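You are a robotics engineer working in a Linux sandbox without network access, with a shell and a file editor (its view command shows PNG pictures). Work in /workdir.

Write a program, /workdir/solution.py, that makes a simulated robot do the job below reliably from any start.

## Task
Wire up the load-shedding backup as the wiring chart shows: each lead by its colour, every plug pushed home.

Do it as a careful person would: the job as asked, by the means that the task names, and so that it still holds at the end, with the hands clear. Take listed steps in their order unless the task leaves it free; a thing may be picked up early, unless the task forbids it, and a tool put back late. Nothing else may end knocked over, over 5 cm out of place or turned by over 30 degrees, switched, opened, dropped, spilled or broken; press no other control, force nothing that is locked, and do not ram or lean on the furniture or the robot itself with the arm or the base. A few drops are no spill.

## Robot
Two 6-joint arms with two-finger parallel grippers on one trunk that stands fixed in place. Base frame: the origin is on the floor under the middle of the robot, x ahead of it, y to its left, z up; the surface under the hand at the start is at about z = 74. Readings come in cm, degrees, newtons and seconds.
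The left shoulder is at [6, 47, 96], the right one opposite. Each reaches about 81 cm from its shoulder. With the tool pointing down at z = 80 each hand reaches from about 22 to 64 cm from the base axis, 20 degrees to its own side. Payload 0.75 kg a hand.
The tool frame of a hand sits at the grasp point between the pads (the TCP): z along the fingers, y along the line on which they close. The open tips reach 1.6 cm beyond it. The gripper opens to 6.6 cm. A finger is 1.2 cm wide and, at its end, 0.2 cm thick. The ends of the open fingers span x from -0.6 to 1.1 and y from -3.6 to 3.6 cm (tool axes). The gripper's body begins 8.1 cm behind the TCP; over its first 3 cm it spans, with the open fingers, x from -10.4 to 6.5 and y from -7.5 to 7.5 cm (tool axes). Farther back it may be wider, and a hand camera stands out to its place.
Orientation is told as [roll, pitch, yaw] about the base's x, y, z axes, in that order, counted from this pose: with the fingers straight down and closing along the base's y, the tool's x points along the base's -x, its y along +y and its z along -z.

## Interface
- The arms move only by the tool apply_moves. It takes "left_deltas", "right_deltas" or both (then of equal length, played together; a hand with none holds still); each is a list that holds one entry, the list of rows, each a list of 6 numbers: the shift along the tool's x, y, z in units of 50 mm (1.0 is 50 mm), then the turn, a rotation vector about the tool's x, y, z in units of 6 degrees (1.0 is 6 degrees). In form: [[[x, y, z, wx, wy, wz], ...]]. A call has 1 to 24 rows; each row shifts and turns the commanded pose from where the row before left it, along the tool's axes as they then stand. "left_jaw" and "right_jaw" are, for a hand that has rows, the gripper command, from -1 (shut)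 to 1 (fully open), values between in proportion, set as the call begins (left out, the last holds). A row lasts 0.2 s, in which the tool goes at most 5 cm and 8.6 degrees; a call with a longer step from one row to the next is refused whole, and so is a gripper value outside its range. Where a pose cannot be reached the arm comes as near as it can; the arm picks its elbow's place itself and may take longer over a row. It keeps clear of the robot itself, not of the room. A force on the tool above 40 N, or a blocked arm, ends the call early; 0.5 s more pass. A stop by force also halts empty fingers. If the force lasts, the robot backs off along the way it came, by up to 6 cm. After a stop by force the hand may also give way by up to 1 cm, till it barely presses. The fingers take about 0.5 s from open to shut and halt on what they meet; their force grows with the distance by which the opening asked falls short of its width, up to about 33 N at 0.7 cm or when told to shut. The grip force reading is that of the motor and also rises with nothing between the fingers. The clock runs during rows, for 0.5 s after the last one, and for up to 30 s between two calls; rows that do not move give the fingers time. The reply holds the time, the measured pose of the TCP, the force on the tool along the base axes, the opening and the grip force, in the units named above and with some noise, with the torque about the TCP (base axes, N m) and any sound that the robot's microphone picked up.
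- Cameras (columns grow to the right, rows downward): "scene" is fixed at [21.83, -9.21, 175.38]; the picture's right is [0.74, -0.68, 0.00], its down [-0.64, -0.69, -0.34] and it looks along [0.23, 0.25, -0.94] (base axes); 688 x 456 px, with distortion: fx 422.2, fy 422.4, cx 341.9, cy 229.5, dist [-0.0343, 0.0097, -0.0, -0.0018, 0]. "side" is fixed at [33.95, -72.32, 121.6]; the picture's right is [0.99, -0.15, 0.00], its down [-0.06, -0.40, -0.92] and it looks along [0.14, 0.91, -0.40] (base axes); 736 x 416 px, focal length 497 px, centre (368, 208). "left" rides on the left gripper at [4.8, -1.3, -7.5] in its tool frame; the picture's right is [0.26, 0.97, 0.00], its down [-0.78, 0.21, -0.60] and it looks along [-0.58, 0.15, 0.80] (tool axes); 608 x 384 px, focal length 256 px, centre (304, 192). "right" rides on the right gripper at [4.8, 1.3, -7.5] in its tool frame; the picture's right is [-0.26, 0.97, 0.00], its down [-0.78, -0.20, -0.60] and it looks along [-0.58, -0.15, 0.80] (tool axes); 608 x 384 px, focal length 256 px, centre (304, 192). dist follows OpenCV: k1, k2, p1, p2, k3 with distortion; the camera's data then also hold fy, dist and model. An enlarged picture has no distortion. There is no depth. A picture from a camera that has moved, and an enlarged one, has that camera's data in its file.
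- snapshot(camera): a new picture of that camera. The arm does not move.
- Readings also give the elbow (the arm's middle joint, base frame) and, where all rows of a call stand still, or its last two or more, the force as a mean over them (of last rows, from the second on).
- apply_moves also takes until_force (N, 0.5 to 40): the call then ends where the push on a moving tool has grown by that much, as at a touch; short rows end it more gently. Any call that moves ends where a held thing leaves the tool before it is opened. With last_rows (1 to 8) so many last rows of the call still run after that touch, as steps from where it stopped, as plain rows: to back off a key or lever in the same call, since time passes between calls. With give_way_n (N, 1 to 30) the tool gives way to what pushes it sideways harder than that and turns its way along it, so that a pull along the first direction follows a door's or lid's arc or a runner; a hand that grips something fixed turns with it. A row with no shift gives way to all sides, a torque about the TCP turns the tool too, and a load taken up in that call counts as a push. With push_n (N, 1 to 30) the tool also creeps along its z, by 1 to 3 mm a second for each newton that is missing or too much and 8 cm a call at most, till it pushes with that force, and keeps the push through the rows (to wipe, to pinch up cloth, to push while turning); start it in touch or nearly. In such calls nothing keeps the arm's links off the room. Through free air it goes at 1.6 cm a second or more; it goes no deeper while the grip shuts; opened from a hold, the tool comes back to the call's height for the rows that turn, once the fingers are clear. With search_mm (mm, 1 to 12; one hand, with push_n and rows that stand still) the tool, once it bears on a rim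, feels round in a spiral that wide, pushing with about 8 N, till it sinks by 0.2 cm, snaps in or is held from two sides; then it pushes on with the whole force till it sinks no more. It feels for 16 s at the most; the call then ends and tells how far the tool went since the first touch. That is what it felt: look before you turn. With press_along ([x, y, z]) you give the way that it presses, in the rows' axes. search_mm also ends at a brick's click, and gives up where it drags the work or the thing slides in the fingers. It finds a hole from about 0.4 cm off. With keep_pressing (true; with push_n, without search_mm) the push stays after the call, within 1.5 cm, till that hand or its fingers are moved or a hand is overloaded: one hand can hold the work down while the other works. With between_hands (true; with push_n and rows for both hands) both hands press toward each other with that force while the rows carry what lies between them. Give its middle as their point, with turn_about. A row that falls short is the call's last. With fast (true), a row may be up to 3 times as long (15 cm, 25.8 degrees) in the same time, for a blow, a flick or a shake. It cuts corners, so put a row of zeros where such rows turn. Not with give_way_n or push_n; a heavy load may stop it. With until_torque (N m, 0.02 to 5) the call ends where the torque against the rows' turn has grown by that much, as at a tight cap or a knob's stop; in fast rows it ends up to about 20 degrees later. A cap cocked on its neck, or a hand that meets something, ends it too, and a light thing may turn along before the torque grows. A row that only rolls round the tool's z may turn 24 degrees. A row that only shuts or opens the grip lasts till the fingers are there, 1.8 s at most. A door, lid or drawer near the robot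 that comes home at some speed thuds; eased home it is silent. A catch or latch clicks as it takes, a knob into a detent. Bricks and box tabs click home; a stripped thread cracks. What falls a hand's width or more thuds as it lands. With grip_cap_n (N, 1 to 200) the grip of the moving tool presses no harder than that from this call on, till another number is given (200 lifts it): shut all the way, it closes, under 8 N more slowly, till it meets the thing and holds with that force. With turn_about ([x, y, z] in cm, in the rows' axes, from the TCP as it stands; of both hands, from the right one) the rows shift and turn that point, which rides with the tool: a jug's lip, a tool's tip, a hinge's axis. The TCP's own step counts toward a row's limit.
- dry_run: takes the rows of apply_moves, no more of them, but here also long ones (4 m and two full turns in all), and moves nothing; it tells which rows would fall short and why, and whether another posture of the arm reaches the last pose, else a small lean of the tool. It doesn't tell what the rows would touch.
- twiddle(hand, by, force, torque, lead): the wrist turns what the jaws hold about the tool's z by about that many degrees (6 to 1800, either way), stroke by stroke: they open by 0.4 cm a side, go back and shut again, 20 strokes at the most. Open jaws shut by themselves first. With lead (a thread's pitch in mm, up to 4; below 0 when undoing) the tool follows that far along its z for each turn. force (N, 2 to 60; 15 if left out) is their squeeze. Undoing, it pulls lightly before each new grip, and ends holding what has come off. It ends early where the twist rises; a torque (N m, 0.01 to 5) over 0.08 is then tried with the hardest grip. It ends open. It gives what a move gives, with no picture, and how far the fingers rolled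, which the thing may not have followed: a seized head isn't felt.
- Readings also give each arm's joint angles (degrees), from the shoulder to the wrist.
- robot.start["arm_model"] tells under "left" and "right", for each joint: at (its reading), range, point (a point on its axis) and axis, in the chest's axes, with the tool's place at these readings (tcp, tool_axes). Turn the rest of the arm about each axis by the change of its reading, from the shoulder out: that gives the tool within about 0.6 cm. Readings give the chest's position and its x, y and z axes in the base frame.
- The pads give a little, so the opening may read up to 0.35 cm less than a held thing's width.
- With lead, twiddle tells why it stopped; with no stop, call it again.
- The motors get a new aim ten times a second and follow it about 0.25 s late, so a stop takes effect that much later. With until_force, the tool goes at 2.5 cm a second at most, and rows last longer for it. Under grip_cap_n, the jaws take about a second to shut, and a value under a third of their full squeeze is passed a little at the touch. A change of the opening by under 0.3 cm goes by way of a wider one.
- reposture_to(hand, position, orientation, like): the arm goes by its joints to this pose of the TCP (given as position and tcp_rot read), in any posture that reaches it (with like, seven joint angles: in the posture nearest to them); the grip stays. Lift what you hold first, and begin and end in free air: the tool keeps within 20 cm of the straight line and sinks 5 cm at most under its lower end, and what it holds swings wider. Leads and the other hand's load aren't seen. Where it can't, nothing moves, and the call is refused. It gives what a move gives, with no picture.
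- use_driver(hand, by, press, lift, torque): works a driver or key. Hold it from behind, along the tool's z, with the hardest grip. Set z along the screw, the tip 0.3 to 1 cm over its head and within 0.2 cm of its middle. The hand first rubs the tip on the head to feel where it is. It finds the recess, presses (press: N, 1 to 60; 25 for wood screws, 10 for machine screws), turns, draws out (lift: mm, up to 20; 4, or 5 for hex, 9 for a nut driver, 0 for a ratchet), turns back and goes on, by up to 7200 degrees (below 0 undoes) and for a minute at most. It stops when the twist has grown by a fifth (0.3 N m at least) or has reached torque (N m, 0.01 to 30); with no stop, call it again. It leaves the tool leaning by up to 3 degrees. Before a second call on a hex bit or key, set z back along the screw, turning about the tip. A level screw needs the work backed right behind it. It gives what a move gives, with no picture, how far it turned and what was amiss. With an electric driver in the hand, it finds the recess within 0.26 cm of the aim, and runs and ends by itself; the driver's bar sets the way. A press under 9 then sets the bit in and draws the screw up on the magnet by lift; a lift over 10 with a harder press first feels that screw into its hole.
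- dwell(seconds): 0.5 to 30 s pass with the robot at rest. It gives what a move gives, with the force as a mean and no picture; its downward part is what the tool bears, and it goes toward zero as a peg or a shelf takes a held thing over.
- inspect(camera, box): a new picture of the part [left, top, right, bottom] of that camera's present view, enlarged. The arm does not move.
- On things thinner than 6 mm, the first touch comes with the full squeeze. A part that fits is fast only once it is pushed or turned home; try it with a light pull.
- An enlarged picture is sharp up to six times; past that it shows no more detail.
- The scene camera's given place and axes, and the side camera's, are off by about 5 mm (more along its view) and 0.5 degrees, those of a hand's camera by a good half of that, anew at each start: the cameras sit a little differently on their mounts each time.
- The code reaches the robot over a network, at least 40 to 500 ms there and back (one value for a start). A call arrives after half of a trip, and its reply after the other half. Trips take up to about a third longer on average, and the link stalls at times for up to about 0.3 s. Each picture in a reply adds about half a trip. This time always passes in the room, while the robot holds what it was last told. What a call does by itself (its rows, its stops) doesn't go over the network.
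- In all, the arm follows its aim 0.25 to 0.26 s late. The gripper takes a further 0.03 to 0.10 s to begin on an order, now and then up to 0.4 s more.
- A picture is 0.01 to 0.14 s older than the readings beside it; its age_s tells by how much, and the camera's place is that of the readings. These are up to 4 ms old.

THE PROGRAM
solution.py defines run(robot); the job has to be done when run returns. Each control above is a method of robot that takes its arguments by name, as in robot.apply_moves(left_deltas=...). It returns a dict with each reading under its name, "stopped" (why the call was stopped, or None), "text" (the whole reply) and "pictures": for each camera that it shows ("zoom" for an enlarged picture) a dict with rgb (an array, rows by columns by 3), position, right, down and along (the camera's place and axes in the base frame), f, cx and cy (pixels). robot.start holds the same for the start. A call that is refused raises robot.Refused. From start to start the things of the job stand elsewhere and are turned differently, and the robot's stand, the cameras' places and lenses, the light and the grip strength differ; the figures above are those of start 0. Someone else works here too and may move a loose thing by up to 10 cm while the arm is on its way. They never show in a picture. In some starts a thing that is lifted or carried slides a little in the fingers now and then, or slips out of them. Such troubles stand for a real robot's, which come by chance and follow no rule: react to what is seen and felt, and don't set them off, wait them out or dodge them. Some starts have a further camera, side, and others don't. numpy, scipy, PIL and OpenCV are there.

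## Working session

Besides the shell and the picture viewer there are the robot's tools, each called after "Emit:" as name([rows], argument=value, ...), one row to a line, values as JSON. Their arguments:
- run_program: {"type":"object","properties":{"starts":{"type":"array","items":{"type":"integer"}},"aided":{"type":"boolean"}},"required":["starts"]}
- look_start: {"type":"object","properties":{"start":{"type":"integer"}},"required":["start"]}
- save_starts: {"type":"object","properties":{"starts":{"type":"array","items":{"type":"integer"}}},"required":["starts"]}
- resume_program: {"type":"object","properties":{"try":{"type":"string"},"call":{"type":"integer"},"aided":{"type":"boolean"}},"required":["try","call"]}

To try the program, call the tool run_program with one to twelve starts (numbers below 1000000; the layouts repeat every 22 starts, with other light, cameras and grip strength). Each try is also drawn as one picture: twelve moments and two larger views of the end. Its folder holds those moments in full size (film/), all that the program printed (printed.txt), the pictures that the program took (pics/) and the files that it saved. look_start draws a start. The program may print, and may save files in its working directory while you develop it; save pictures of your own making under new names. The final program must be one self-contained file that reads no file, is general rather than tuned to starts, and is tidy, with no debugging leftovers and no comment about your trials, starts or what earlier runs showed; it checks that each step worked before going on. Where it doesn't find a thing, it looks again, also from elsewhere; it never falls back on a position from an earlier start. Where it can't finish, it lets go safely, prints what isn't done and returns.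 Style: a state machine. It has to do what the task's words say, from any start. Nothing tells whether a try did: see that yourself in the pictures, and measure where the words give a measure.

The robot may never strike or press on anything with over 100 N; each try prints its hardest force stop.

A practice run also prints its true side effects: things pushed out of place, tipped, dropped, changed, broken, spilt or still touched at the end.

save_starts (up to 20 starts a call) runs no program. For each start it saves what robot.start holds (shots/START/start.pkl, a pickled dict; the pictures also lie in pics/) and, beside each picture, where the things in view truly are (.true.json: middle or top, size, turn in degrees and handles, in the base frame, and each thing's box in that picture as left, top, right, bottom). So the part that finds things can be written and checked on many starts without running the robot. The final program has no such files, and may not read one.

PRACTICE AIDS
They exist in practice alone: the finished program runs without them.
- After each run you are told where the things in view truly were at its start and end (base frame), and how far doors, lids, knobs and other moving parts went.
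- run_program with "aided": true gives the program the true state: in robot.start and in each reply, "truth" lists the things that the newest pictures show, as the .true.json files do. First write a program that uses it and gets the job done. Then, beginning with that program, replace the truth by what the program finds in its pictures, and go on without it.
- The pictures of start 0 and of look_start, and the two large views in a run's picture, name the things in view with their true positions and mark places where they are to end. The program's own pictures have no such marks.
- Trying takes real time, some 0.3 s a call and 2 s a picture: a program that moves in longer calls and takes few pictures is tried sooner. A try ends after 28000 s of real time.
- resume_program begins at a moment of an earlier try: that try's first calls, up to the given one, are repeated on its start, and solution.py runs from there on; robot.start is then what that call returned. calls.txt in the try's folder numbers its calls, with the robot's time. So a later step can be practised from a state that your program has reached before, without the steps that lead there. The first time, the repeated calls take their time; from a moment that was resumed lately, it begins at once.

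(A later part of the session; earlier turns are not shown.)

```bash
cd /workdir && cat build.sh && wc -l src/*.py && cat src/a_head.py src/b_geom.py src/f_arm.py
```

```text
#!/bin/bash
# build.sh [extra file]
cd /workdir; cat src/[a-y]_*.py ${1:-src/z_run.py} > solution.py; python3 -m py_compile solution.py && wc -l solution.py
  100 src/a_head.py
  121 src/b_geom.py
  167 src/c_panel.py
  189 src/d_plug.py
  212 src/e_find.py
  241 src/f_arm.py
  731 src/g_job.py
    4 src/z_run.py
 1765 total
"""Wire up the load-shedding backup: five leads, ten plugs, each pushed home.

The hand cameras do all the measuring. The printed fronts of the devices tell where a camera
truly is, the outline of a plug tells how it lies or sits in the fingers, and the arm is steered
by the difference. Lengths are in cm, in the base frame, unless something else is said.
"""
import re
from dataclasses import dataclass, replace

import cv2
import numpy as np
from scipy import ndimage
from scipy.spatial import cKDTree
from scipy.spatial.transform import Rotation

# ---------------------------------------------------------------------------- the things

TABLE_Z, TABLE_DEPTH = 74.0, 30.0                   # the depth is from the fronts to the near edge
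CORD_LENGTH = 41.0
FEET, SOCKET_HEIGHT, NAME_HEIGHT = 0.3, 3.8, 1.43   # over the table
BEZEL = (2.2, 1.6)
TIP_REACH, TIP_BACK, TIP_FRONT = 1.6, 0.7, -0.3     # the end of a finger, in the tool's frame

CLEARANCE = 1.1                                     # the fingers open so much wider than a plug
SPECK = np.ones((3, 3), np.uint8)

# The wiring chart: the two sockets of each lead, the one farther left first.
WIRING = {
    "white": ("LAMP USB", "BATTERY USB"),
    "blue": ("BATTERY 9 V", "FIBRE 9 V"),
    "red": ("BATTERY 12 V", "ROUTER 12 V"),
    "yellow": ("FIBRE LAN", "ROUTER WAN"),
    "green": ("ROUTER LAN", "PHONE LAN"),
}
COLOUR_OF = {socket: colour for colour, sockets in WIRING.items() for socket in sockets}


@dataclass(frozen=True)
class Device:
    """A box in the row; y is counted along the row from the middle of the fibre box."""
    y: float
    width: float
    height: float
    grey: int
    letter_height: float
    sockets: tuple


DEVICES = {
    "LAMP": Device(37.5, 7, 5.5, 175, 1.165, (("USB", 0, "usb-c"),)),
    "BATTERY": Device(19.5, 19, 6.7, 30, 0.82,
                      (("USB", 6, "usb-a"), ("9 V", 0, "barrel"), ("12 V", -6, "barrel"))),
    "FIBRE": Device(0, 12, 6.0, 192, 1.165, (("9 V", 3, "barrel"), ("LAN", -3, "network"))),
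    "ROUTER": Device(-18.5, 18, 5.8, 71, 0.9,
                     (("12 V", 6, "barrel"), ("WAN", 0, "network"), ("LAN", -6, "network"))),
    "PHONE": Device(-36, 8, 5.7, 54, 1.055, (("LAN", 0, "network"),)),
}
SOCKETS = {f"{name} {label}": (device.y + y, kind)
           for name, device in DEVICES.items() for label, y, kind in device.sockets}
# What the hand must keep out of, by opposite corners: the boxes, the bulb, the handset, the aerials.
FURNITURE = [((-0.4, -42, -9), (30, 43, 7.6)), ((0.8, 34, 0), (30, 41, 12)),
             ((4.4, -40, 0), (30, -32, 16.2)), ((7.5, -42, 0), (30, 43, 30))]
HOLES = {"usb-c": (0.96, 0.38), "usb-a": (1.31, 0.56), "barrel": (0.66, 0.66),
         "network": (1.3, 0.91)}

# The lettering on the fronts: each sign's pitch and strokes, capitals being 69 high.
LETTERS = {
    "A": (72, "6,-10 35,75 66,-10|24,23 50,23"),
    "B": (72, "14,36 14,65 45,64 57,56 57,49 48,36 14,37 14,5 48,6 60,14 61,24 48,37"),
    "E": (67, "56,64 14,64 14,4 58,5|14,35 53,35"),
    "F": (61, "50,65 13,65 13,-9|13,32 48,32"),
    "H": (72, "13,78 13,-9|58,78 58,-9|13,36 58,36"),
    "I": (28, "13,78 13,-9"),
    "L": (61, "14,78 14,4 52,4"),
    "M": (83, "12,-9 14,80 41,6 69,80 71,-9"),
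    "N": (72, "13,-9 13,73 59,-5 59,78"),
    "O": (78, "39,66 18,58 10,34 19,11 39,3 60,11 69,35 59,59 39,66"),
    "P": (67, "14,-9 14,65 46,63 56,54 56,39 44,30 14,30"),
    "R": (72, "14,-9 14,65 48,64 60,55 59,41 48,32 14,32|43,30 68,-9"),
    "S": (67, "53,58 39,67 21,66 11,53 17,42 53,31 56,17 44,4 22,6 10,15"),
    "T": (61, "6,64 55,64|31,64 31,-9"),
    "U": (72, "14,78 13,21 20,9 37,3 52,10 59,20 59,78"),
    "V": (67, "5,77 33,-5 61,77"),
    "W": (94, "4,80 25,-9 47,74 68,-9 89,80"),
    "Y": (67, "5,78 33,29 62,78|33,30 33,-9"),
    "1": (56, "12,55 31,66 31,5|12,4 48,4"),
    "2": (56, "12,55 19,64 37,66 46,51 40,38 14,15 9,4 47,4"),
    "9": (56, "47,37 30,30 18,30 9,45 16,61 34,67 45,50 45,19 35,4 21,3 13,10"),
    " ": (28, ""),
}
KERNING = {"AT": -7, "WA": -5, "RY": -4}


class Setback(Exception):
    """A step did not work as it should."""


class GiveUp(Exception):
    """The job cannot go on."""


# ---------------------------------------------------------------------------- geometry

UP = np.array([0.0, 0.0, 1.0])
AHEAD = np.array([1.0, 0.0, 0.0])
FINGERS_DOWN = np.diag([-1.0, 1.0, -1.0])


def turn(rotvec):
    return Rotation.from_rotvec(rotvec).as_matrix()


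def rotvec(matrix):
    return Rotation.from_matrix(matrix).as_rotvec()


def euler(roll, pitch, yaw):
    return Rotation.from_euler("xyz", [roll, pitch, yaw], degrees=True).as_matrix()


def unit(vector):
    return vector / (np.linalg.norm(vector) + 1e-12)


def wrap(degrees):
    return (degrees + 180) % 360 - 180


def grid(*axes):
    """All points whose coordinates come from the given lists."""
    return np.stack(np.meshgrid(*axes, indexing="ij"), axis=-1).reshape(-1, len(axes))


class Pose:
    """A rigid frame: its axes (the columns of R) and its origin p."""

    def __init__(self, R, p):
        self.R, self.p = np.asarray(R, float), np.asarray(p, float)

    def __matmul__(self, other):
        return Pose(self.R @ other.R, self.R @ other.p + self.p)

    def __call__(self, points):
        return np.asarray(points) @ self.R.T + self.p

    def inverse(self):
        return Pose(self.R.T, -self.R.T @ self.p)

    def shifted(self, by):
        return Pose(self.R, self.p + by)

    def nudged(self, step):
        """Shifted by step[:3] and turned about its origin by the rotation vector step[3:]."""
        return Pose(turn(step[3:]) @ self.R, self.p + step[:3])

    def minus(self, other):
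        """The step that nudges the other pose into this one."""
        return np.r_[self.p - other.p, rotvec(self.R @ other.R.T)]

    @property
    def heading(self):
        return np.degrees(np.arctan2(self.R[1, 0], self.R[0, 0]))


def tool_at(point, pitch, heading=0.0):
    """A hand whose fingers lean forward from straight down by minus the pitch."""
    return Pose(euler(0, pitch, heading) @ FINGERS_DOWN, point)


class View:
    """A picture with the pose of its camera: as read, and as believed to be."""

    def __init__(self, picture):
        self.rgb = np.ascontiguousarray(picture["rgb"], dtype=np.uint8)
        self.f = picture["f"]
        self.centre = np.array([picture["cx"], picture["cy"]]) - 0.5
        axes = np.array([picture["right"], picture["down"], picture["along"]]).T
        self.read = Pose(Rotation.from_matrix(axes).as_matrix(), picture["position"])
        self.pose = self.read

    def project(self, points, pose=None):
        pose = pose or self.pose
        seen = (np.asarray(points, float) - pose.p) @ pose.R
        return seen[..., :2] / np.maximum(seen[..., 2:], 0.5) * self.f + self.centre

    def inside(self, pixels, margin=0):
        size = np.array(self.rgb.shape[1::-1])
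        return np.all((pixels >= margin) & (pixels <= size - 1 - margin), axis=-1)

    def silhouette(self, corners):
        """A mask of the pixels that the convex solid with these corners covers."""
        pixels = (np.clip(self.project(corners), -3000, 3000) * 8).round().astype(np.int32)
        mask = np.zeros(self.rgb.shape[:2], np.uint8)
        return cv2.fillConvexPoly(mask, cv2.convexHull(pixels), 1, shift=3)

    def sample(self, image, pixels, border=0):
        """The image's values at a two-dimensional array of pixel places."""
        pixels = np.clip(pixels, -1e4, 1e4).astype(np.float32)
        return cv2.remap(image, pixels[..., 0], pixels[..., 1], cv2.INTER_LINEAR,
                         borderValue=(border,) * 4)


def solve_pose(pose, prior, spread, misses, rounds=5):
    """The pose near the prior that makes misses(pose), rows in units of noise, robustly small."""
    for slack in np.geomspace(2.0 ** rounds, 2.0, rounds):
        miss = misses(pose)
        slope = np.stack([(misses(pose.nudged(step)) - miss).ravel() / 1e-4
                          for step in np.eye(6) * 1e-4], axis=1)
        weight = np.repeat((1 + (miss ** 2).sum(1) / slack ** 2) ** -2.0, miss.shape[1])
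        firmness = np.linalg.inv(spread)
        normal = slope.T @ (slope * weight[:, None]) + firmness
        pull = slope.T @ (weight * miss.ravel()) + firmness @ pose.minus(prior)
        pose = pose.nudged(-np.linalg.solve(normal, pull))
    return pose, np.linalg.inv(normal)


def spread_of(cm, degrees, axes=np.eye(3)):
    """The covariance of a pose that is unsure by so much along and about the given axes."""
    both = np.kron(np.eye(2), axes)
    return both @ np.diag(np.r_[np.ones(3) * cm, np.radians(np.ones(3) * degrees)] ** 2) @ both.T


# ---------------------------------------------------------------------------- the arms

# Points on the half-open fingers, on the gripper's body and on the motor that stands out from it.
HAND = np.vstack([
    *(grid([TIP_FRONT - 0.17 * up, TIP_BACK + 0.23 * up], np.linspace(-1, 1, 7) * (1.6 + 0.53 * up),
           TIP_REACH - up) for up in range(7)),
    grid([-1.5, 6.5], [-7.5, 0, 7.5], -8.1), grid([-10.4, -8, -5], [-3.5, 0, 3.5], [-8.1, -11])])


def heading_of(hand):
    return wrap(hand.heading + 180)


def drawn_back(hand, level, along):
    """The hand moved back over the table, and then back along its fingers."""
    return hand.shifted(-level * euler(0, 0, heading_of(hand))[:, 0] - along * hand.R[:, 2])


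class Arm:
    """One arm, steered in the row's frame.

    The readings of its joints are each off by some angle. A Kalman filter learns these errors and
    the row's place from the bearings that the camera takes; what it leaves over is the `rest`.
    """
    REST = spread_of(0.1, 0.25)

    def __init__(self, robot, side):
        self.robot, self.side = robot, side
        self.outward = 1 if side == "left" else -1
        self.sounds, self.table_tint = [], None
        self._take(robot.start)
        self.aim = self.read
        self.offset, self.errors, self.rest = np.array([-55.0, 0.0, -TABLE_Z]), np.zeros(6), np.zeros(6)
        self.doubt = np.diag(np.r_[8, 10, 0.5, np.radians([1, 0.8, 0.8, 3, 2, 2])] ** 2)
        self.camera = View(robot.start["pictures"][side])
        self.mount = self.eye = self.read.inverse() @ self.camera.read
        self._measure_links(robot.start["arm_model"][side], robot.start["chest position"])

    def _measure_links(self, model, chest):
        shoulder, elbow, wrist = np.array(model["point"])[[1, 3, 5]]
        self.shoulder = shoulder + chest
        self.upper_arm, self.forearm, self.hand = (
            np.linalg.norm(link) for link in (elbow - shoulder, wrist - elbow, model["tcp"] - wrist))
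        lean = np.degrees(np.arccos((elbow - shoulder)[2] / self.upper_arm))
        self.most_lean = lean + model["range"][1][1] - model["at"][1]

    def _take(self, reply):
        side = self.side
        self.read = Pose(euler(*reply[f"{side}_tcp_rot"]) @ FINGERS_DOWN, reply[f"{side}_position"])
        self.angles = np.array(reply[f"{side}_joint angles"])
        self.width = reply[f"{side}_gripper_width"]
        self.reply = reply
        self._listen(reply)

    def _listen(self, reply):
        self.sounds += re.findall(r"\w+", " ".join(re.findall("heard:(.*)", reply.get("text", ""))))

    # ---- where the hand is

    def _joints(self, hand):
        """A point on each joint's axis, and the axes, for a pose of the hand in the base frame."""
        wrist = hand([0, 0, -self.hand])
        span = wrist - self.shoulder
        length, outward = np.linalg.norm(span), unit(span * [1, 1, 0])
        cosine = (self.upper_arm ** 2 + length ** 2 - self.forearm ** 2) / (2 * self.upper_arm * length)
        lean = np.arccos(span[2] / length) - np.arccos(min(cosine, 1))
        elbow = self.shoulder + self.upper_arm * (np.sin(lean) * outward + np.cos(lean) * UP)
        across, forearm, fingers = np.cross(UP, outward), unit(wrist - elbow), hand.R[:, 2]
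        return (np.array([self.shoulder, self.shoulder, elbow, wrist, wrist, wrist]),
                np.array([UP, across, across, forearm, unit(np.cross(forearm, fingers)), fingers]))

    def _skewed(self, hand, errors):
        """Where the hand comes when each joint is turned by its error."""
        points, axes = self._joints(hand)
        for point, R in zip(points[::-1], turn(axes * errors[:, None])[::-1]):
            hand = Pose(R, point - R @ point) @ hand
        return hand

    @property
    def pose(self):
        return self._skewed(self.read, self.errors).shifted(self.offset).nudged(self.rest)

    def as_read(self, pose):
        return self._skewed(pose.nudged(-self.rest).shifted(-self.offset), -self.errors)

    def _slope(self):
        """How the camera's pose changes with the row's place and with the joints' errors."""
        points, axes = self._joints(self.read)
        levers = np.cross(axes, self.read(self.eye.p) - points)
        return np.hstack([np.eye(6)[:, :3], np.hstack([levers, axes]).T])

    def expected_camera(self):
        """Where the filter puts the camera, and the covariance of that."""
        slope = self._slope()
        return self.pose.nudged(-self.rest) @ self.eye, slope @ self.doubt @ slope.T + self.REST

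    def correct(self, camera, spread):
        """Take in the camera's pose and covariance as a fit gave them that began from the expected ones."""
        expected, before = self.expected_camera()
        gain = self.doubt @ self._slope().T @ np.linalg.inv(before)
        step = gain @ camera.minus(expected)
        self.offset, self.errors, self.rest = self.offset + step[:3], self.errors + step[3:], np.zeros(6)
        self.doubt = self.doubt - gain @ (before - spread) @ gain.T
        self.rest = (camera @ self.eye.inverse()).minus(self.pose)

    def spare(self, pose):
        """The degrees that are left at this pose, to a joint's end or to the wrist's dead point."""
        hand = self.as_read(pose)
        (shoulder, _, elbow, wrist, _, _), (_, across, _, forearm, hinge, fingers) = self._joints(hand)
        if np.linalg.norm(wrist - elbow) > self.forearm + 0.01 or np.linalg.norm((wrist - shoulder)[:2]) < 14:
            return -90.0
        lean, roll, bend, spin = np.degrees(np.arccos(np.clip(
            [unit(elbow - shoulder) @ UP, across @ hinge, forearm @ fingers, hinge @ hand.R[:, 1]], -1, 1)))
        return min(self.most_lean - lean, bend - 7, 120 - bend, 100 - roll, 160 - spin)

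    def room(self, pose, obstacles):
        """The same for working at this pose and drawing back from it; nil if it meets an obstacle."""
        points = pose(HAND)[:, None]
        if np.all((points > obstacles[:, 0]) & (points < obstacles[:, 1]), axis=2).any():
            return 0.0
        return min(self.spare(pose), self.spare(drawn_back(pose, 2.2, 4.0)))

    def upright(self, point, heading=0.0):
        """The hand at a point or as near as it reaches, and steep: that keeps the wrist off its dead point."""
        inward = unit((self.shoulder + self.offset - point) * [1, 1, 0])
        poses = [(tool_at(point + short * inward, pitch, heading), short)
                 for short in range(0, 13, 3) for pitch in range(0, -49, -8)]
        return max(poses, key=lambda pair: min(self.spare(pair[0]), 5) - pair[1])[0]

    def facing(self, point, distance, pitch, heading, ahead):
        """The hand's pose whose camera sees the point so many degrees ahead of the fingers' axis."""
        hand = tool_at(np.zeros(3), pitch, heading)
        sight = hand.R @ [-np.sin(np.radians(ahead)), 0, np.cos(np.radians(ahead))]
        return hand.shifted(point - distance * sight - hand(self.eye.p))

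    def _finger(self, view, side, margin):
        inner, tip = self.width / 2 - margin, TIP_REACH + margin
        corners = np.vstack([grid([TIP_FRONT - margin, TIP_BACK + margin], [inner, inner + 0.3 + margin], tip),
                             grid([-1.3 - margin, 2.1 + margin], [inner, inner + 3.5 + margin], tip - 6)])
        return view.silhouette(self.pose(corners * [1, side, 1]))

    def near_finger(self, view):
        """A mask of the finger on the camera's side, which hides a part of what it holds."""
        return self._finger(view, np.sign(self.eye.p[1]), 0.04)

    def fingers(self, view):
        """A generous mask of both fingers."""
        return self._finger(view, 1, 0.2) | self._finger(view, -1, 0.2)

    def _picture(self, at, zoom):
        if at is None:
            reply = self.robot.snapshot(camera=self.side)
        else:
            whole = np.array(self.camera.rgb.shape[1::-1])
            size = whole / zoom
            corner = np.clip(self.camera.project(at, self.pose @ self.eye) - size / 2, 0, whole - size)
            reply = self.robot.inspect(camera=self.side, box=np.r_[corner, corner + size].tolist())
        self._listen(reply)
        return View(reply["pictures"][self.side if at is None else "zoom"])

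    def look(self, at=None, zoom=1.0):
        """A picture from the hand's camera at rest, enlarged around a point if one is given."""
        for _ in range(3):
            view, before = self._picture(at, zoom), self.read
            self.read = view.read @ self.mount.inverse()
            if np.linalg.norm(self.read.p - before.p) < 0.12:
                break
        view.pose = self.pose @ self.eye
        return view

    # ---- moving

    def _send(self, aims, opening=None, **options):
        """Command one row for each aim; returns why the rows were stopped, or None."""
        if opening is not None:
            options[f"{self.side}_jaw"] = float(np.clip(opening / 3.3 - 1, -1, 1))
        for first in range(0, len(aims), 24):
            route = [self.aim, *aims[first:first + 24]]
            steps = [here.inverse() @ there for here, there in zip(route, route[1:])]
            rows = [np.r_[step.p / 5, np.degrees(rotvec(step.R)) / 6].tolist() for step in steps]
            self._take(self.robot.apply_moves(**{f"{self.side}_deltas": [rows]}, **options))
            self.aim = route[-1]
            if self.reply["stopped"]:
                self.aim = self.read
                return self.reply["stopped"]
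        return None

    @staticmethod
    def _count(step, pace):
        return int(max(np.linalg.norm(step[:3]) / pace, np.degrees(np.linalg.norm(step[3:])) / 6)) + 1

    def _follow(self, aims, **options):
        stopped = self._send(aims, **options)
        if stopped:
            raise Setback(f"the {self.side} arm was {stopped}")

    def go(self, *poses, pace=3.0, **options):
        """Move through the poses, to within the play of the joints; pace is in cm a row."""
        for route in (poses, poses[-1:]):
            aims = [self.aim]
            for pose in route:
                step = self.as_read(pose).minus(aims[-1])
                count, start = self._count(step, pace), aims[-1]
                aims += [start.nudged(step * (k + 1) / count) for k in range(count)]
            self._follow(aims[1:], **options)
            miss = self.aim.minus(self.read)
            if np.linalg.norm(miss[:3]) < 4 and np.linalg.norm(miss[3:]) < np.radians(9):
                return
            self.aim = self.read
        raise Setback(f"the {self.side} arm fell short of its goal")

    def glide(self, pose):
        """Ease on in the direction of the last move, so that friction keeps the lag as it is."""
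        step = self.as_read(pose).minus(self.read)
        shares = np.linspace(0, 1, self._count(step, 0.4) + 4)[1:]
        self._follow([self.aim.nudged(step * share * (2 - share)) for share in shares])

    def shut(self, force=200):
        self._follow([self.aim] * 4, opening=0, grip_cap_n=force)

    def let_go(self):
        opening = self.width + CLEARANCE + 0.1
        if self._send([self.aim] * 3, opening=opening):
            self._follow([self.aim] * 3, opening=opening)

    def press(self, force, search):
        """Push toward the row, feeling round for a hole; True if something snapped in."""
        heard, along, before = len(self.sounds), self.pose.R.T @ AHEAD, self.read
        if not self._send([self.aim] * 3, push_n=force, press_along=along.tolist(), search_mm=search):
            self.aim = self.aim.shifted(self.read.p - before.p)
        return "snap" in self.sounds[heard:]

    def unwind(self):
        """Take the usual posture again if the wrist has gone through its dead point."""
        waist, shoulder, _, elbow, roll, bend, _ = self.angles.tolist()
        if bend < 0 or abs(roll) > 110:
            angles = Rotation.from_matrix(self.aim.R @ FINGERS_DOWN).as_euler("xyz", degrees=True)
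            self._take(self.robot.reposture_to(
                hand=self.side, position=self.aim.p.tolist(), orientation=angles.tolist(),
                like=[waist, shoulder, 0, elbow, 0, 45, waist]))
```

```bash
cd /workdir && cat src/g_job.py src/z_run.py
```

```text
# ---------------------------------------------------------------------------- the job

TRAVEL_Z, OVERLOOK_Z = 12.0, 42.0
PATIENCE = 16       # troubles with one lead before it is left undone


def seat(socket):
    """The pose of a plug that is home in the socket."""
    return Pose(np.eye(3), [0, SOCKETS[socket][0], SOCKET_HEIGHT])


def shape_for(socket):
    return SHAPES[SOCKETS[socket][1]]


def span_of(colour):
    """The y of a lead's left socket and of its right one."""
    return np.array([SOCKETS[socket][0] for socket in WIRING[colour]])


@dataclass
class Errand:
    """One trip of one plug: to its socket, or only to a better place on the table."""
    plug: Sighting
    socket: str
    spots: list = None      # if it is taken by the cord: where that may be pinched, the best first
    place: Pose = None      # where the plug is to be laid down, if not going to its socket
    arm: Arm = None
    pitch: float = 0.0
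    held: Pose = None       # the plug in the hand's frame
    pushes: int = 0
    given_up: bool = False

    @property
    def shape(self):
        return self.plug.shape

    @property
    def colour(self):
        return self.plug.colour

    @property
    def behind(self):
        """How much of the lead hangs in front of the fingers."""
        return self.spots[0].behind if self.spots else 0.0

    @property
    def start(self):
        """Where the plug lies; if taken by the cord, where it would lie were the cord straight."""
        if not self.spots:
            return self.plug.level
        frame = self.spots[0].frame
        return Pose(frame.R, [*frame([self.behind, 0, 0])[:2], self.shape.height / 2])

    @property
    def backward(self):
        """Whether the cord is taken with the plug on the near side of the fingers."""
        return bool(self.spots) and abs(self.start.heading) > 100

    def grasp(self, pitch):
        """The hand's pose in the plug's frame."""
        if not self.spots:
            return self.shape.grasp(pitch)
        return Pose(euler(0, 0, 180 * self.backward), [-self.behind, 0, 0]) @ self.shape.grasp(pitch, -0.5)

    def holds(self):
        """Whether the fingers stand as far apart as what they should hold is wide."""
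        if self.spots:
            return 0.1 < self.arm.width < 0.6
        return abs(self.arm.width + 0.12 - self.shape.width) < 0.16

    def hand_for(self, gap):
        """The hand's pose that puts the held plug's nose so far in front of its socket."""
        return seat(self.socket).shifted(-(gap + self.shape.nose) * AHEAD) @ self.held.inverse()


class Job:
    """The state machine. Each state does one step, checks it and returns the next state."""

    def __init__(self, robot):
        self.robot = robot
        self.fronts = Fronts()
        self.arms = [Arm(robot, side) for side in ("left", "right")]
        self.active = self.arms[0]
        self.errand = None
        self.loose = {colour: [] for colour in WIRING}
        self.home = set()
        self.troubles = dict.fromkeys(WIRING, 0)
        self.setbacks_running = dict.fromkeys(WIRING, 0)
        self.row_found = self.checked = False

    # ---- what is known

    def empty_sockets(self, colour):
        return [socket for socket in WIRING[colour] if socket not in self.home]

    def open_leads(self):
        return [colour for colour in WIRING if self.empty_sockets(colour) and self.troubles[colour] < PATIENCE]

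    def missing(self):
        return [colour for colour in self.open_leads()
                if len(self.loose[colour]) < len(self.empty_sockets(colour))]

    def sight(self, scene, colour):
        """The loose plugs of a colour in a picture; they replace what was known of them."""
        view, sockets = scene.view, self.empty_sockets(colour)
        seated = [view.project(seat(socket)([-1.4, 0, 0])) for socket in WIRING[colour] if socket in self.home]
        seen = [plug for plug in scene.plugs(colour, sorted({SOCKETS[socket][1] for socket in sockets}))
                if all(np.linalg.norm(view.project(plug.middle) - pixel)
                       > 1.5 * view.f / np.linalg.norm(plug.middle - view.pose.p) for pixel in seated)]
        older = [old for old in self.loose[colour] if not scene.vacated(old)
                 and all(np.linalg.norm(old.middle - new.middle) > 2.5 for new in seen)]
        self.loose[colour] = (seen + older)[:len(sockets)]
        return seen[:len(sockets)]

    def forget(self, plug):
        self.loose[plug.colour] = [other for other in self.loose[plug.colour] if other is not plug]

    def stir(self):
        """Note that any loose lead may have moved."""
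        for plugs in self.loose.values():
            for plug in plugs:
                plug.scene = None

    def take_bearings(self, arm, view):
        """Correct the arm's readings by the fronts in a picture; False if too little of them shows."""
        for reaches in ((0.8, 0.4, 0.2), (2.5, 1.0, 0.4, 0.2)):
            camera, spread, agreeing = self.fronts.fit(view, view.pose, *arm.expected_camera(), reaches)
            if agreeing >= 7:
                arm.correct(camera, spread)
                view.pose = camera
                return True
        return False

    # ---- plans

    def obstacles(self):
        """The devices and the plugs that stand out of them, as boxes."""
        return np.array(FURNITURE + [seat(socket)([[-4.4, -1.0, -0.8], [0, 1.0, 0.8]]) for socket in self.home])

    def tethered(self, point):
        """The nearest point to which the hand can bring the lead without tugging at its other plug."""
        errand = self.errand
        for socket in self.home.intersection(WIRING[errand.colour]):
            anchor = seat(socket)(errand.shape.tail)
            slack = CORD_LENGTH - 6 - max(errand.behind + errand.shape.tail[0], 0)
            point = anchor + (point - anchor) * min(slack / np.linalg.norm(point - anchor), 1)
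        return point

    def best_way(self, grasps, poses, liked):
        """The arm and the pitch that hold a plug at each of the poses most easily, or None."""
        obstacles, ways = self.obstacles(), []
        for arm in self.arms:
            for pitch, grasp in grasps.items():
                room = 7
                for pose in poses:
                    room = min(room, arm.room(pose @ grasp, obstacles)) if room > 2 else room
                ways += [(room - 0.12 * abs(pitch - liked), arm, pitch)] if room > 2 else []
        return max(ways, key=lambda way: way[0])[1:] if ways else None

    def way_home(self, start):
        socket = self.errand.socket
        grasps = {pitch: shape_for(socket).grasp(pitch) for pitch in range(-44, -15, 4)}
        return self.best_way(grasps, (start, seat(socket)), -28)

    def way_to(self, errand, *places):
        grasps = {pitch: errand.grasp(pitch) for pitch in range(0, -41, -8)}
        return self.best_way(grasps, (errand.start, *places), -12)

    def tolerance(self):
        """How much of other cords may lie beside one that is pinched: more as the troubles grow."""
        return 0.05 + 0.1 * max(self.troubles[self.errand.colour] - 6, 0)

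    def pinch_spots(self, least):
        """Where, at least so far behind the plug, its cord lies free and within reach; the best first."""
        plug = self.errand.plug
        rated = [(plug.scene.clutter(plug.colour, spot), spot) for spot in plug.cord[::2] if spot.behind > least]
        rated.sort(key=lambda pair: pair[0] + 0.02 * pair[1].behind)
        return [spot for clutter, spot in rated
                if clutter < self.tolerance() and self.way_to(replace(self.errand, spots=[spot]))]

    def places(self, xs, ys):
        """Poses for laying the plug down that keep the fingers over the table and the lead slack."""
        errand = self.errand
        headings = (0, -25, 25, -50, 50, -75, 75) if errand.behind > 8 else (0, -25, 25)
        places = [errand.shape.lying(spot, spot[2])
                  for spot in grid(xs, ys, (-90, 90) if errand.backward else headings)]
        return [place for place in places for hand in [place([-max(errand.behind, 3), 0, 0])]
                if hand[0] > 2 - TABLE_DEPTH and np.allclose(self.tethered(hand), hand)]

    def first_usable(self, places):
        """The first place that the plug can be brought to, if possible one that leads on to its socket."""
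        second_best = None
        for place in places:
            leads_on = self.way_home(place)
            if (leads_on or not second_best) and self.way_to(self.errand, place):
                if leads_on:
                    return place
                second_best = place
        return second_best

    def pair_up(self, colour):
        """The next plug of a lead and its socket, chosen so that the lead is not crossed over itself."""
        plugs, sockets = sorted(self.loose[colour], key=lambda plug: -plug.middle[1]), self.empty_sockets(colour)
        if len(plugs) == 1:
            return plugs[0], sockets[0]
        if plugs[0].shape is not shape_for(sockets[0]) and plugs[1].shape is not shape_for(sockets[1]):
            plugs.reverse()
        left, right = span_of(colour)
        first = int(abs(plugs[0].middle[1] - right - 22) < abs(left - plugs[1].middle[1] - 22))
        return plugs[first], sockets[first]

    def travel(self, colour):
        """How far along the row the lead's loose plugs have to go."""
        return abs(np.mean([plug.middle[1] for plug in self.loose[colour]])
                   - np.mean([SOCKETS[socket][0] for socket in self.empty_sockets(colour)]))

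    def lead_rank(self, colour):
        """Begun leads come first and the one with the least slack last. Of the others, those that lie
        on top come first, then those that will cover the fewest plugs with far to go."""
        (left, right), leads = span_of(colour), self.open_leads()
        begun = len(self.loose[colour]) == 1 or (self.errand and self.errand.colour == colour)
        tight = left - right > CORD_LENGTH / 2
        beneath = any(other in leads for plug in self.loose[colour] for _, other in plug.under)
        covered = sum(np.clip(min(left - plug.middle[1], plug.middle[1] - right) / 4 + 1, 0, 1)
                      * (5 + self.travel(other))
                      for other in leads if other != colour for plug in self.loose[other])
        return self.troubles[colour] // 5, not begun, tight, beneath, covered - self.travel(colour)

    def caught(self, plug):
        """How far behind the plug its cord runs under a lead that ends too far off to hook into; or 0."""
        middle = span_of(plug.colour).mean()
        return max((behind for behind, other in plug.under if abs(span_of(other).mean() - middle) > 25), default=0)

    # ---- moves that several states share

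    def use(self, arm):
        """Make this the working arm, with the other one out of its way."""
        if self.active is not arm:
            self.park(self.active)
        self.active = arm

    def arm_near(self, y):
        return max(self.arms, key=lambda arm: (y - arm.offset[1]) * arm.outward)

    def rise(self, arm):
        """Up to travelling height, clear of the devices."""
        here = arm.pose
        if here.p[2] < TRAVEL_Z - 2:
            lifted = drawn_back(here, 0, max(6.0 - here.p[2], 0)).shifted(2 * UP)
            arm.go(lifted, arm.upright([min(lifted.p[0], -7), lifted.p[1], TRAVEL_Z]))
        arm.unwind()

    def park(self, arm):
        self.rise(arm)
        arm.go(tool_at([31, 36 * arm.outward, TABLE_Z + 24] + arm.offset, -8))

    def view_from(self, arm, pose, at=None, zoom=1.0):
        """Bring the open hand to a pose high over the table and take a picture."""
        self.use(arm)
        self.rise(arm)
        arm.go(pose, opening=6.6)
        view = arm.look(at, zoom)
        self.take_bearings(arm, view)
        return view

    def overlook(self, y):
        """The table about this y from above, out of two pictures, as the fingers hide much of each."""
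        arm = self.arm_near(y)
        self.use(arm)
        self.rise(arm)
        aside = np.clip((y - arm.offset[1]) * arm.outward, 11, 38) * arm.outward
        eye = np.array([3 - TABLE_DEPTH, aside + arm.offset[1], OVERLOOK_Z])
        lean = Pose(turn(np.arctan2(y - eye[1], OVERLOOK_Z) * AHEAD), np.zeros(3))
        views, hidden = [], []
        for pitch in (6, -12):
            hand = lean @ tool_at(np.zeros(3), pitch, -14 * arm.outward)
            arm.go(hand.shifted(eye - hand(arm.eye.p)), opening=6.6)
            views.append(arm.look([eye[0] + OVERLOOK_Z * np.tan(np.radians(8 - pitch)), y, 0], 2))
            hidden.append(arm.fingers(views[-1]))
        scene = Scene(from_above(views, hidden, y))
        arm.table_tint = scene.table
        return scene

    def take_stock(self, y):
        """Bring the loose plugs about this y up to date, with the course of their cords."""
        scene = self.overlook(y)
        for colour in self.open_leads():
            self.sight(scene, colour)
            for plug in self.loose[colour]:
                if abs(plug.middle[1] - y) < 20:
                    plug.cord = scene.follow(plug)
                    plug.under = scene.covers(plug)
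                    plug.scene = scene if abs(plug.pose([-6, 0, 0])[1] - y) < 10 else None

    def gap_at(self, arm, socket):
        """How far the socket's plug stands off its front: infinite if it has none, None if unclear."""
        shape, home = shape_for(socket), seat(socket)
        scene = Scene(arm.look(home(shape.middle), 4), arm.table_tint)
        if self.fronts.shows_hole(scene.view, socket):
            return np.inf
        outline = Outline(scene.view, shape, scene.others(COLOUR_OF[socket], "white"))
        pose, support = outline.best_fit(home, spread_of([0.4, 0.07, 0.07], [3, 2, 2]),
                                         np.outer([-0.5, -1.0], np.eye(6)[0]))
        return -pose.p[0] if support > 0.7 else None

    def watch(self, arm, y):
        """Bring the hand to where it sees the fronts about this y and the plugs in them."""
        self.view_from(arm, tool_at([-7, y, 13], -28))

    def reach_for(self, arm, hand, opening, distances):
        """Come down along the fingers toward a pose, slowly from the given distances on."""
        arm.go(drawn_back(hand, 0, 5.0), opening=opening)
        arm.go(drawn_back(hand, 0, 3.6), pace=0.5)
        for distance in distances:
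            arm.glide(drawn_back(hand, 0, distance))

    # ---- the states: finding things

    def find_row(self):
        """Each arm learns where its camera sits on the hand and where the row of devices is."""
        for arm in self.arms:
            arm.go(tool_at([-24, 34 * arm.outward, 24], 0), opening=6.6)
        for arm in self.arms:
            eyes = []
            for y in (34, 29, 39, 24, 44):
                arm.go(tool_at([-24, y * arm.outward, 24], 0))
                view = arm.look(arm.pose([TIP_BACK, 0, TIP_REACH]), 2.2)
                eye = camera_on_hand(view, arm.mount, arm.width)
< truncated lines 332-426 >
...sorted(
            rough, key=lambda place: np.linalg.norm(place.p - middle) + 0.1 * abs(place.heading)))
        if aim is None:
            raise Setback(f"there is no place to lay the {errand.colour} plug")
        scene = errand.plug.scene if abs(aim.p[1] - middle[1]) < 9 else self.overlook(aim.p[1])
        places = self.places(np.arange(-6.5, nearest, -1.5), aim.p[1] + np.arange(-14, 15)) + [aim]
        clear = scene.clearance(np.array([place(grid([0.5, -1.4, -3.5], 0, 0)) for place in places])).min(1)
        cost = [0.06 * np.linalg.norm(place.p - aim.p) + 0.008 * abs(place.heading) for place in places]
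        errand.place = self.first_usable(places[k] for k in np.argsort(cost - np.minimum(clear, 3.5))[:200]) or aim
        errand.arm, errand.pitch = self.way_to(errand, errand.place)
        return self.locate_cord if errand.spots else self.locate

    def look_along(self, point):
        """A picture of the point along the line on which the fingers will come down."""
        errand = self.errand
        heading = heading_of(errand.start @ errand.grasp(errand.pitch))
        pose = errand.arm.facing(point, 22, min(errand.pitch + 25, 4), heading, 25)
        return Scene(self.view_from(errand.arm, pose, point, 1.4))

    def locate(self):
        """See the plug from near by, and that the fingers have room beside it."""
        errand = self.errand
        old = errand.plug
        scene = self.look_along(old.middle)
        self.forget(old)
        seen = self.sight(scene, old.colour)
        if not seen:
            raise Setback(f"the {old.colour} plug is not where it was seen")
        errand.plug = plug = min(seen, key=lambda plug: np.linalg.norm(plug.middle - old.middle))
        self.troubles[old.colour] += 0.1
        if np.linalg.norm((plug.middle - old.middle)[:2]) > 2 or abs(wrap(plug.pose.heading - old.pose.heading)) > 20:
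            self.troubles[old.colour] += 0.3
            return self.choose
        plug.cord, plug.under, plug.scene = old.cord, old.under, old.scene
        if scene.entangled(plug):
            return self.unthread
        if plug.shape is not shape_for(errand.socket):
            errand.socket = next(other for other in WIRING[old.colour] if other != errand.socket)
        elif errand.arm.room(errand.start @ errand.grasp(errand.pitch), self.obstacles()) > 1:
            return self.pick
        errand.place = None
        return self.plan if self.troubles[old.colour] < PATIENCE else self.choose

    def locate_cord(self):
        """See the spot on the cord from near by, and that no other cord comes between the fingers."""
        errand = self.errand
        old = errand.spots[0]
        scene = self.look_along(old.frame.p)
        spot = scene.cord_near(errand.colour, old)
        if spot is None:
            raise Setback(f"the {errand.colour} cord is not where it was seen")
        if scene.clutter(errand.colour, spot) > self.tolerance() + 0.05:
            errand.spots = [other for other in errand.spots if abs(other.behind - old.behind) > 2]
            return self.stage
        backward = errand.backward
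        errand.spots[0] = spot
        return self.pinch if errand.backward == backward else self.stage

    def pick(self):
        """Slide the fingers down beside the plug, looking once more on the way, and shut them."""
        errand = self.errand
        arm, shape, lying, grasp = errand.arm, errand.shape, errand.start, errand.grasp(errand.pitch)
        self.reach_for(arm, lying @ grasp, shape.width + CLEARANCE, [1.9])
        scene = Scene(arm.look(lying(shape.middle), 2.5), arm.table_tint)
        outline = Outline(scene.view, shape, arm.near_finger(scene.view) | scene.others(errand.colour, "white"))
        seen, support = outline.best_fit(lying, spread_of([0.5, 0.5, 0.25], [3, 3, 8]),
                                         np.vstack([np.eye(6)[:2], -np.eye(6)[:2]]) * 0.5)
        if support < 0.6:
            raise Setback(f"the {errand.colour} plug no longer lies where it was seen")
        R = euler(0, 0, seen.heading)
        lying = Pose(R, seen(shape.middle) - R @ shape.middle)
        arm.glide(drawn_back(lying @ grasp, 0, 0.7))
        arm.glide(lying @ grasp)
        errand.held = Pose(grasp.inverse().R, (arm.pose.inverse() @ lying).p * [1, 0, 1])
        arm.shut()
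        return self.carry

    def pinch(self):
        """Pinch the cord gently, with the fingertips on the table."""
        errand = self.errand
        grasp = errand.grasp(errand.pitch)
        self.reach_for(errand.arm, errand.start @ grasp, 1.8, [1.9, 0.7, -0.2])
        errand.held = grasp.inverse()
        errand.arm.shut(10)
        return self.carry

    # ---- the states: with a plug in the hand

    def carry(self):
        """Draw the plug out, lift it and bring it over the other leads to its socket or its new place."""
        errand = self.errand
        arm, here = errand.arm, errand.arm.pose
        if not errand.holds():
            raise Setback(f"the fingers shut to {arm.width} cm, not on the {errand.colour} lead")
        self.forget(errand.plug)
        self.stir()
        height = max(TRAVEL_Z, errand.behind + 5)
        if errand.place:
            point = errand.place([-4.5 if errand.spots else -2, 0, 0])
            heading = heading_of(errand.place @ errand.held.inverse())
        else:
            point, heading = [-8.5, 0.9 * seat(errand.socket).p[1]], 0
        out = drawn_back(here, 0 if errand.spots else 2.2, 0).shifted(0.6 * UP)
        up = drawn_back(out, 0, 3.5)
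        arm.go(here.shifted(0.6 * UP), out, up,
               arm.upright(self.tethered(np.array([min(up.p[0], -8), up.p[1], height])), heading_of(here)),
               arm.upright(self.tethered(np.array([*point[:2], height])), heading),
               pace=1.0 if errand.spots else 2.0)
        if not errand.holds():
            raise Setback(f"the {errand.colour} lead slipped out of the fingers")
        return self.put_down if errand.place else self.align

    def put_down(self):
        """Lay the held plug on the table, with the cord trailing behind it, and let go."""
        errand = self.errand
        arm, goal = errand.arm, errand.place @ errand.held.inverse()
        if errand.spots:
            trailing = goal.shifted(errand.behind * (0.65 * UP + 0.35 * errand.place.R[:, 0]))
            arm.go(arm.upright(self.tethered(trailing.p), heading_of(goal)), goal.shifted(2.5 * UP), pace=1.0)
            arm.glide(goal.shifted(1.0 * UP))
        else:
            arm.go(goal.shifted(2.5 * UP), pace=1.0)
            arm.glide(goal.shifted(0.2 * UP))
        arm.let_go()
        errand.held = None
        errand.plug = Sighting(errand.colour, errand.shape, errand.place)
        self.loose[errand.colour].insert(0, errand.plug)
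        self.troubles[errand.colour] += 0.5
        self.setbacks_running[errand.colour] = 0
        return self.study

    def measure_hold(self):
        """Find how the plug sits in the fingers; False if the picture does not show it."""
        errand = self.errand
        arm, shape = errand.arm, errand.shape
        scene = Scene(arm.look((arm.pose @ errand.held)(shape.middle), 3), arm.table_tint)
        if not errand.holds():
            raise Setback(f"the {errand.colour} plug is no longer between the fingers")
        expected = arm.pose @ errand.held
        outline = Outline(scene.view, shape, arm.near_finger(scene.view) | scene.others(errand.colour, "white"))
        slides = np.diag([0.5, 0, 0.35, 0, 0.25, 0])[[0, 2, 4]]
        pose, support = outline.best_fit(expected, spread_of([0.3, 0.04, 0.2], [0.7, 6, 0.7], expected.R),
                                         [*slides, *-slides])
        if support < 0.65:
            return False
        errand.held = arm.pose.inverse() @ pose
        hand = errand.hand_for(-shape.nose)
        if hand([TIP_FRONT, 0, TIP_REACH])[0] > -0.15 or not 0.2 < hand.R[0, 2] < 0.8 or arm.spare(hand) < 0:
            raise Setback(f"the {errand.colour} plug has slid in the fingers")
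        return True

    def depth(self):
        """How far the held plug's nose is past the socket's mouth."""
        errand = self.errand
        return (errand.arm.pose @ errand.held)([errand.shape.nose, 0, 0])[0]

    def align(self):
        """Take bearings from above the socket, then bring the nose up to the hole in a few legs."""
        errand = self.errand
        arm = errand.arm
        y = seat(errand.socket).p[1]
        for x, share, z in ((-6.0, 0.9, 11.0), (-8.0, 0.78, 13.0)):
            poses = [tool_at([x, share * y, z], pitch) for pitch in (-34, -30, -26, -22, -40)]
            arm.go(max(poses, key=lambda pose: min(arm.spare(pose), 4)), pace=2.0)
            if self.take_bearings(arm, arm.look()):
                break
        else:
            raise Setback(f"the front of {errand.socket} is not seen")
        arm.go(errand.hand_for(4.4).shifted(3.0 * UP), errand.hand_for(4.6), errand.hand_for(3.6), pace=1.5)
        seen = self.measure_hold()
        arm.glide(errand.hand_for(2.4))
        arm.glide(errand.hand_for(1.3))
        self.take_bearings(arm, arm.look())
        if not (self.measure_hold() or seen):
            raise Setback(f"the {errand.colour} plug does not sit in the fingers as it should")
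        arm.glide(errand.hand_for(0.6))
        arm.glide(errand.hand_for(0.2))
        return self.push

    def push(self):
        """Push the plug in till it snaps home; harder only if it is seen to be in the hole."""
        errand = self.errand
        arm, before = errand.arm, errand.arm.pose
        errand.pushes += 1
        if arm.press(20, 4 + 2 * errand.pushes):
            return self.release
        on_course = np.linalg.norm((arm.pose.p - before.p)[1:]) < 0.8
        if on_course and self.measure_hold() and self.depth() > 0.25:
            if arm.press(30, 2) or self.depth() > errand.shape.nose - 0.1:
                return self.release
        arm.go(arm.pose.shifted(-2.5 * AHEAD), errand.hand_for(3.5).shifted(2 * UP), pace=0.8)
        if errand.pushes == 3 or not on_course:
            raise Setback(f"the {errand.colour} plug does not go into {errand.socket}")
        return self.align

    def release(self):
        """Let go, draw back and see that the plug stays home."""
        errand = self.errand
        arm = errand.arm
        arm.let_go()
        errand.held = None
        self.home.add(errand.socket)
        self.checked = False
        arm.go(drawn_back(arm.pose, 0, 3.5), pace=1.2)
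        self.watch(arm, seat(errand.socket).p[1])
        return self.judge(arm, errand.socket) or self.choose

    # ---- the states: checking and mending

    def judge(self, arm, socket):
        """Note whether the socket's plug is home; returns the state that mends it if it is only loose."""
        colour, gap = COLOUR_OF[socket], self.gap_at(arm, socket)
        if gap is None:
            self.watch(arm, 0.85 * seat(socket).p[1] + 2 * arm.outward)
            gap = self.gap_at(arm, socket)
        if gap is None or gap < 0.22:
            self.setbacks_running[colour] = 0
            return None
        print(f"The {colour} plug is not home in {socket}.")
        self.home.discard(socket)
        self.troubles[colour] += 1
        self.stir()
        if gap == np.inf or self.troubles[colour] >= PATIENCE:
            return None
        self.errand = Errand(Sighting(colour, shape_for(socket), seat(socket).shifted(-gap * AHEAD)), socket)
        return self.regrip

    def regrip(self):
        """Take hold again of a plug that hangs in its socket."""
        errand = self.errand
        way = self.way_home(errand.plug.pose)
        if not way:
            raise Setback(f"no hand reaches {errand.socket}")
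        errand.arm, errand.pitch = arm, pitch = way
        hand = errand.plug.pose @ errand.grasp(pitch)
        self.watch(arm, hand.p[1])
        self.reach_for(arm, hand, errand.shape.width + CLEARANCE, [1.9, 0.7, 0])
        errand.held = errand.grasp(pitch).inverse()
        arm.shut()
        if not errand.holds():
            raise Setback(f"the fingers shut to {arm.width} cm, not on the {errand.colour} plug")
        return self.push

    def check(self):
        """Look along the row at every plug that should be home."""
        for name, device in DEVICES.items():
            sockets = [socket for socket in SOCKETS if socket in self.home and socket.startswith(name)]
            arm = self.arm_near(device.y)
            if sockets:
                self.watch(arm, device.y)
            for socket in sockets:
                mend = self.judge(arm, socket)
                if mend:
                    return mend
        for arm in self.arms:
            arm.sounds.clear()
        self.checked = not self.open_leads()
        return self.choose

    def recover(self):
        """After a setback: lay what the hand holds back on the table, rise and choose afresh."""
        errand, arm = self.errand, self.active
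        self.stir()
        if errand:
            self.troubles[errand.colour] += 1
            self.setbacks_running[errand.colour] = (self.setbacks_running[errand.colour] + 1) % 3
        if errand and errand.held:
            if not errand.given_up and arm.pose.p[2] > 3 and arm.width > 0.12:
                errand.given_up = True
                self.lay_back(arm, errand)
            errand.held = None
            arm.let_go()
        self.rise(arm)
        return self.choose if self.row_found else self.find_row

    def lay_back(self, arm, errand):
        """Lower the held lead to just over where it was taken up, but clear of the devices."""
        here, there = arm.pose, errand.start @ errand.grasp(errand.pitch)
        point = self.tethered(np.array([min(there.p[0], -8), there.p[1], TIP_REACH + 1.4]))
        back = here.shifted([min(-8 - here.p[0], 0), 0, 1])
        over = arm.upright([*point[:2], max(back.p[2], 8)], heading_of(there))
        arm.go(back, over, arm.upright(point, heading_of(there)), pace=1.0)

    def finish(self):
        """Hands clear of everything."""
        self.park(self.active)
        return None

    def work(self):
        """Run the states to their end; after too many setbacks, only get the hands clear."""
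        state, setbacks = self.find_row, 0
        while state and setbacks < 60:
            try:
                state = state()
            except (Setback, self.robot.Refused) as setback:
                print(f"Setback: {setback}.")
                setbacks += 1
                state = self.recover
            except GiveUp as reason:
                print(f"Cannot go on: {reason}.")
                state = self.finish
            if setbacks >= 50 and state in (self.choose, self.find_row):
                state = self.finish
        for colour in WIRING:
            for socket in self.empty_sockets(colour):
                print(f"Not done: the {colour} lead is not plugged into {socket}.")


def run(robot):
    Job(robot).work()
```

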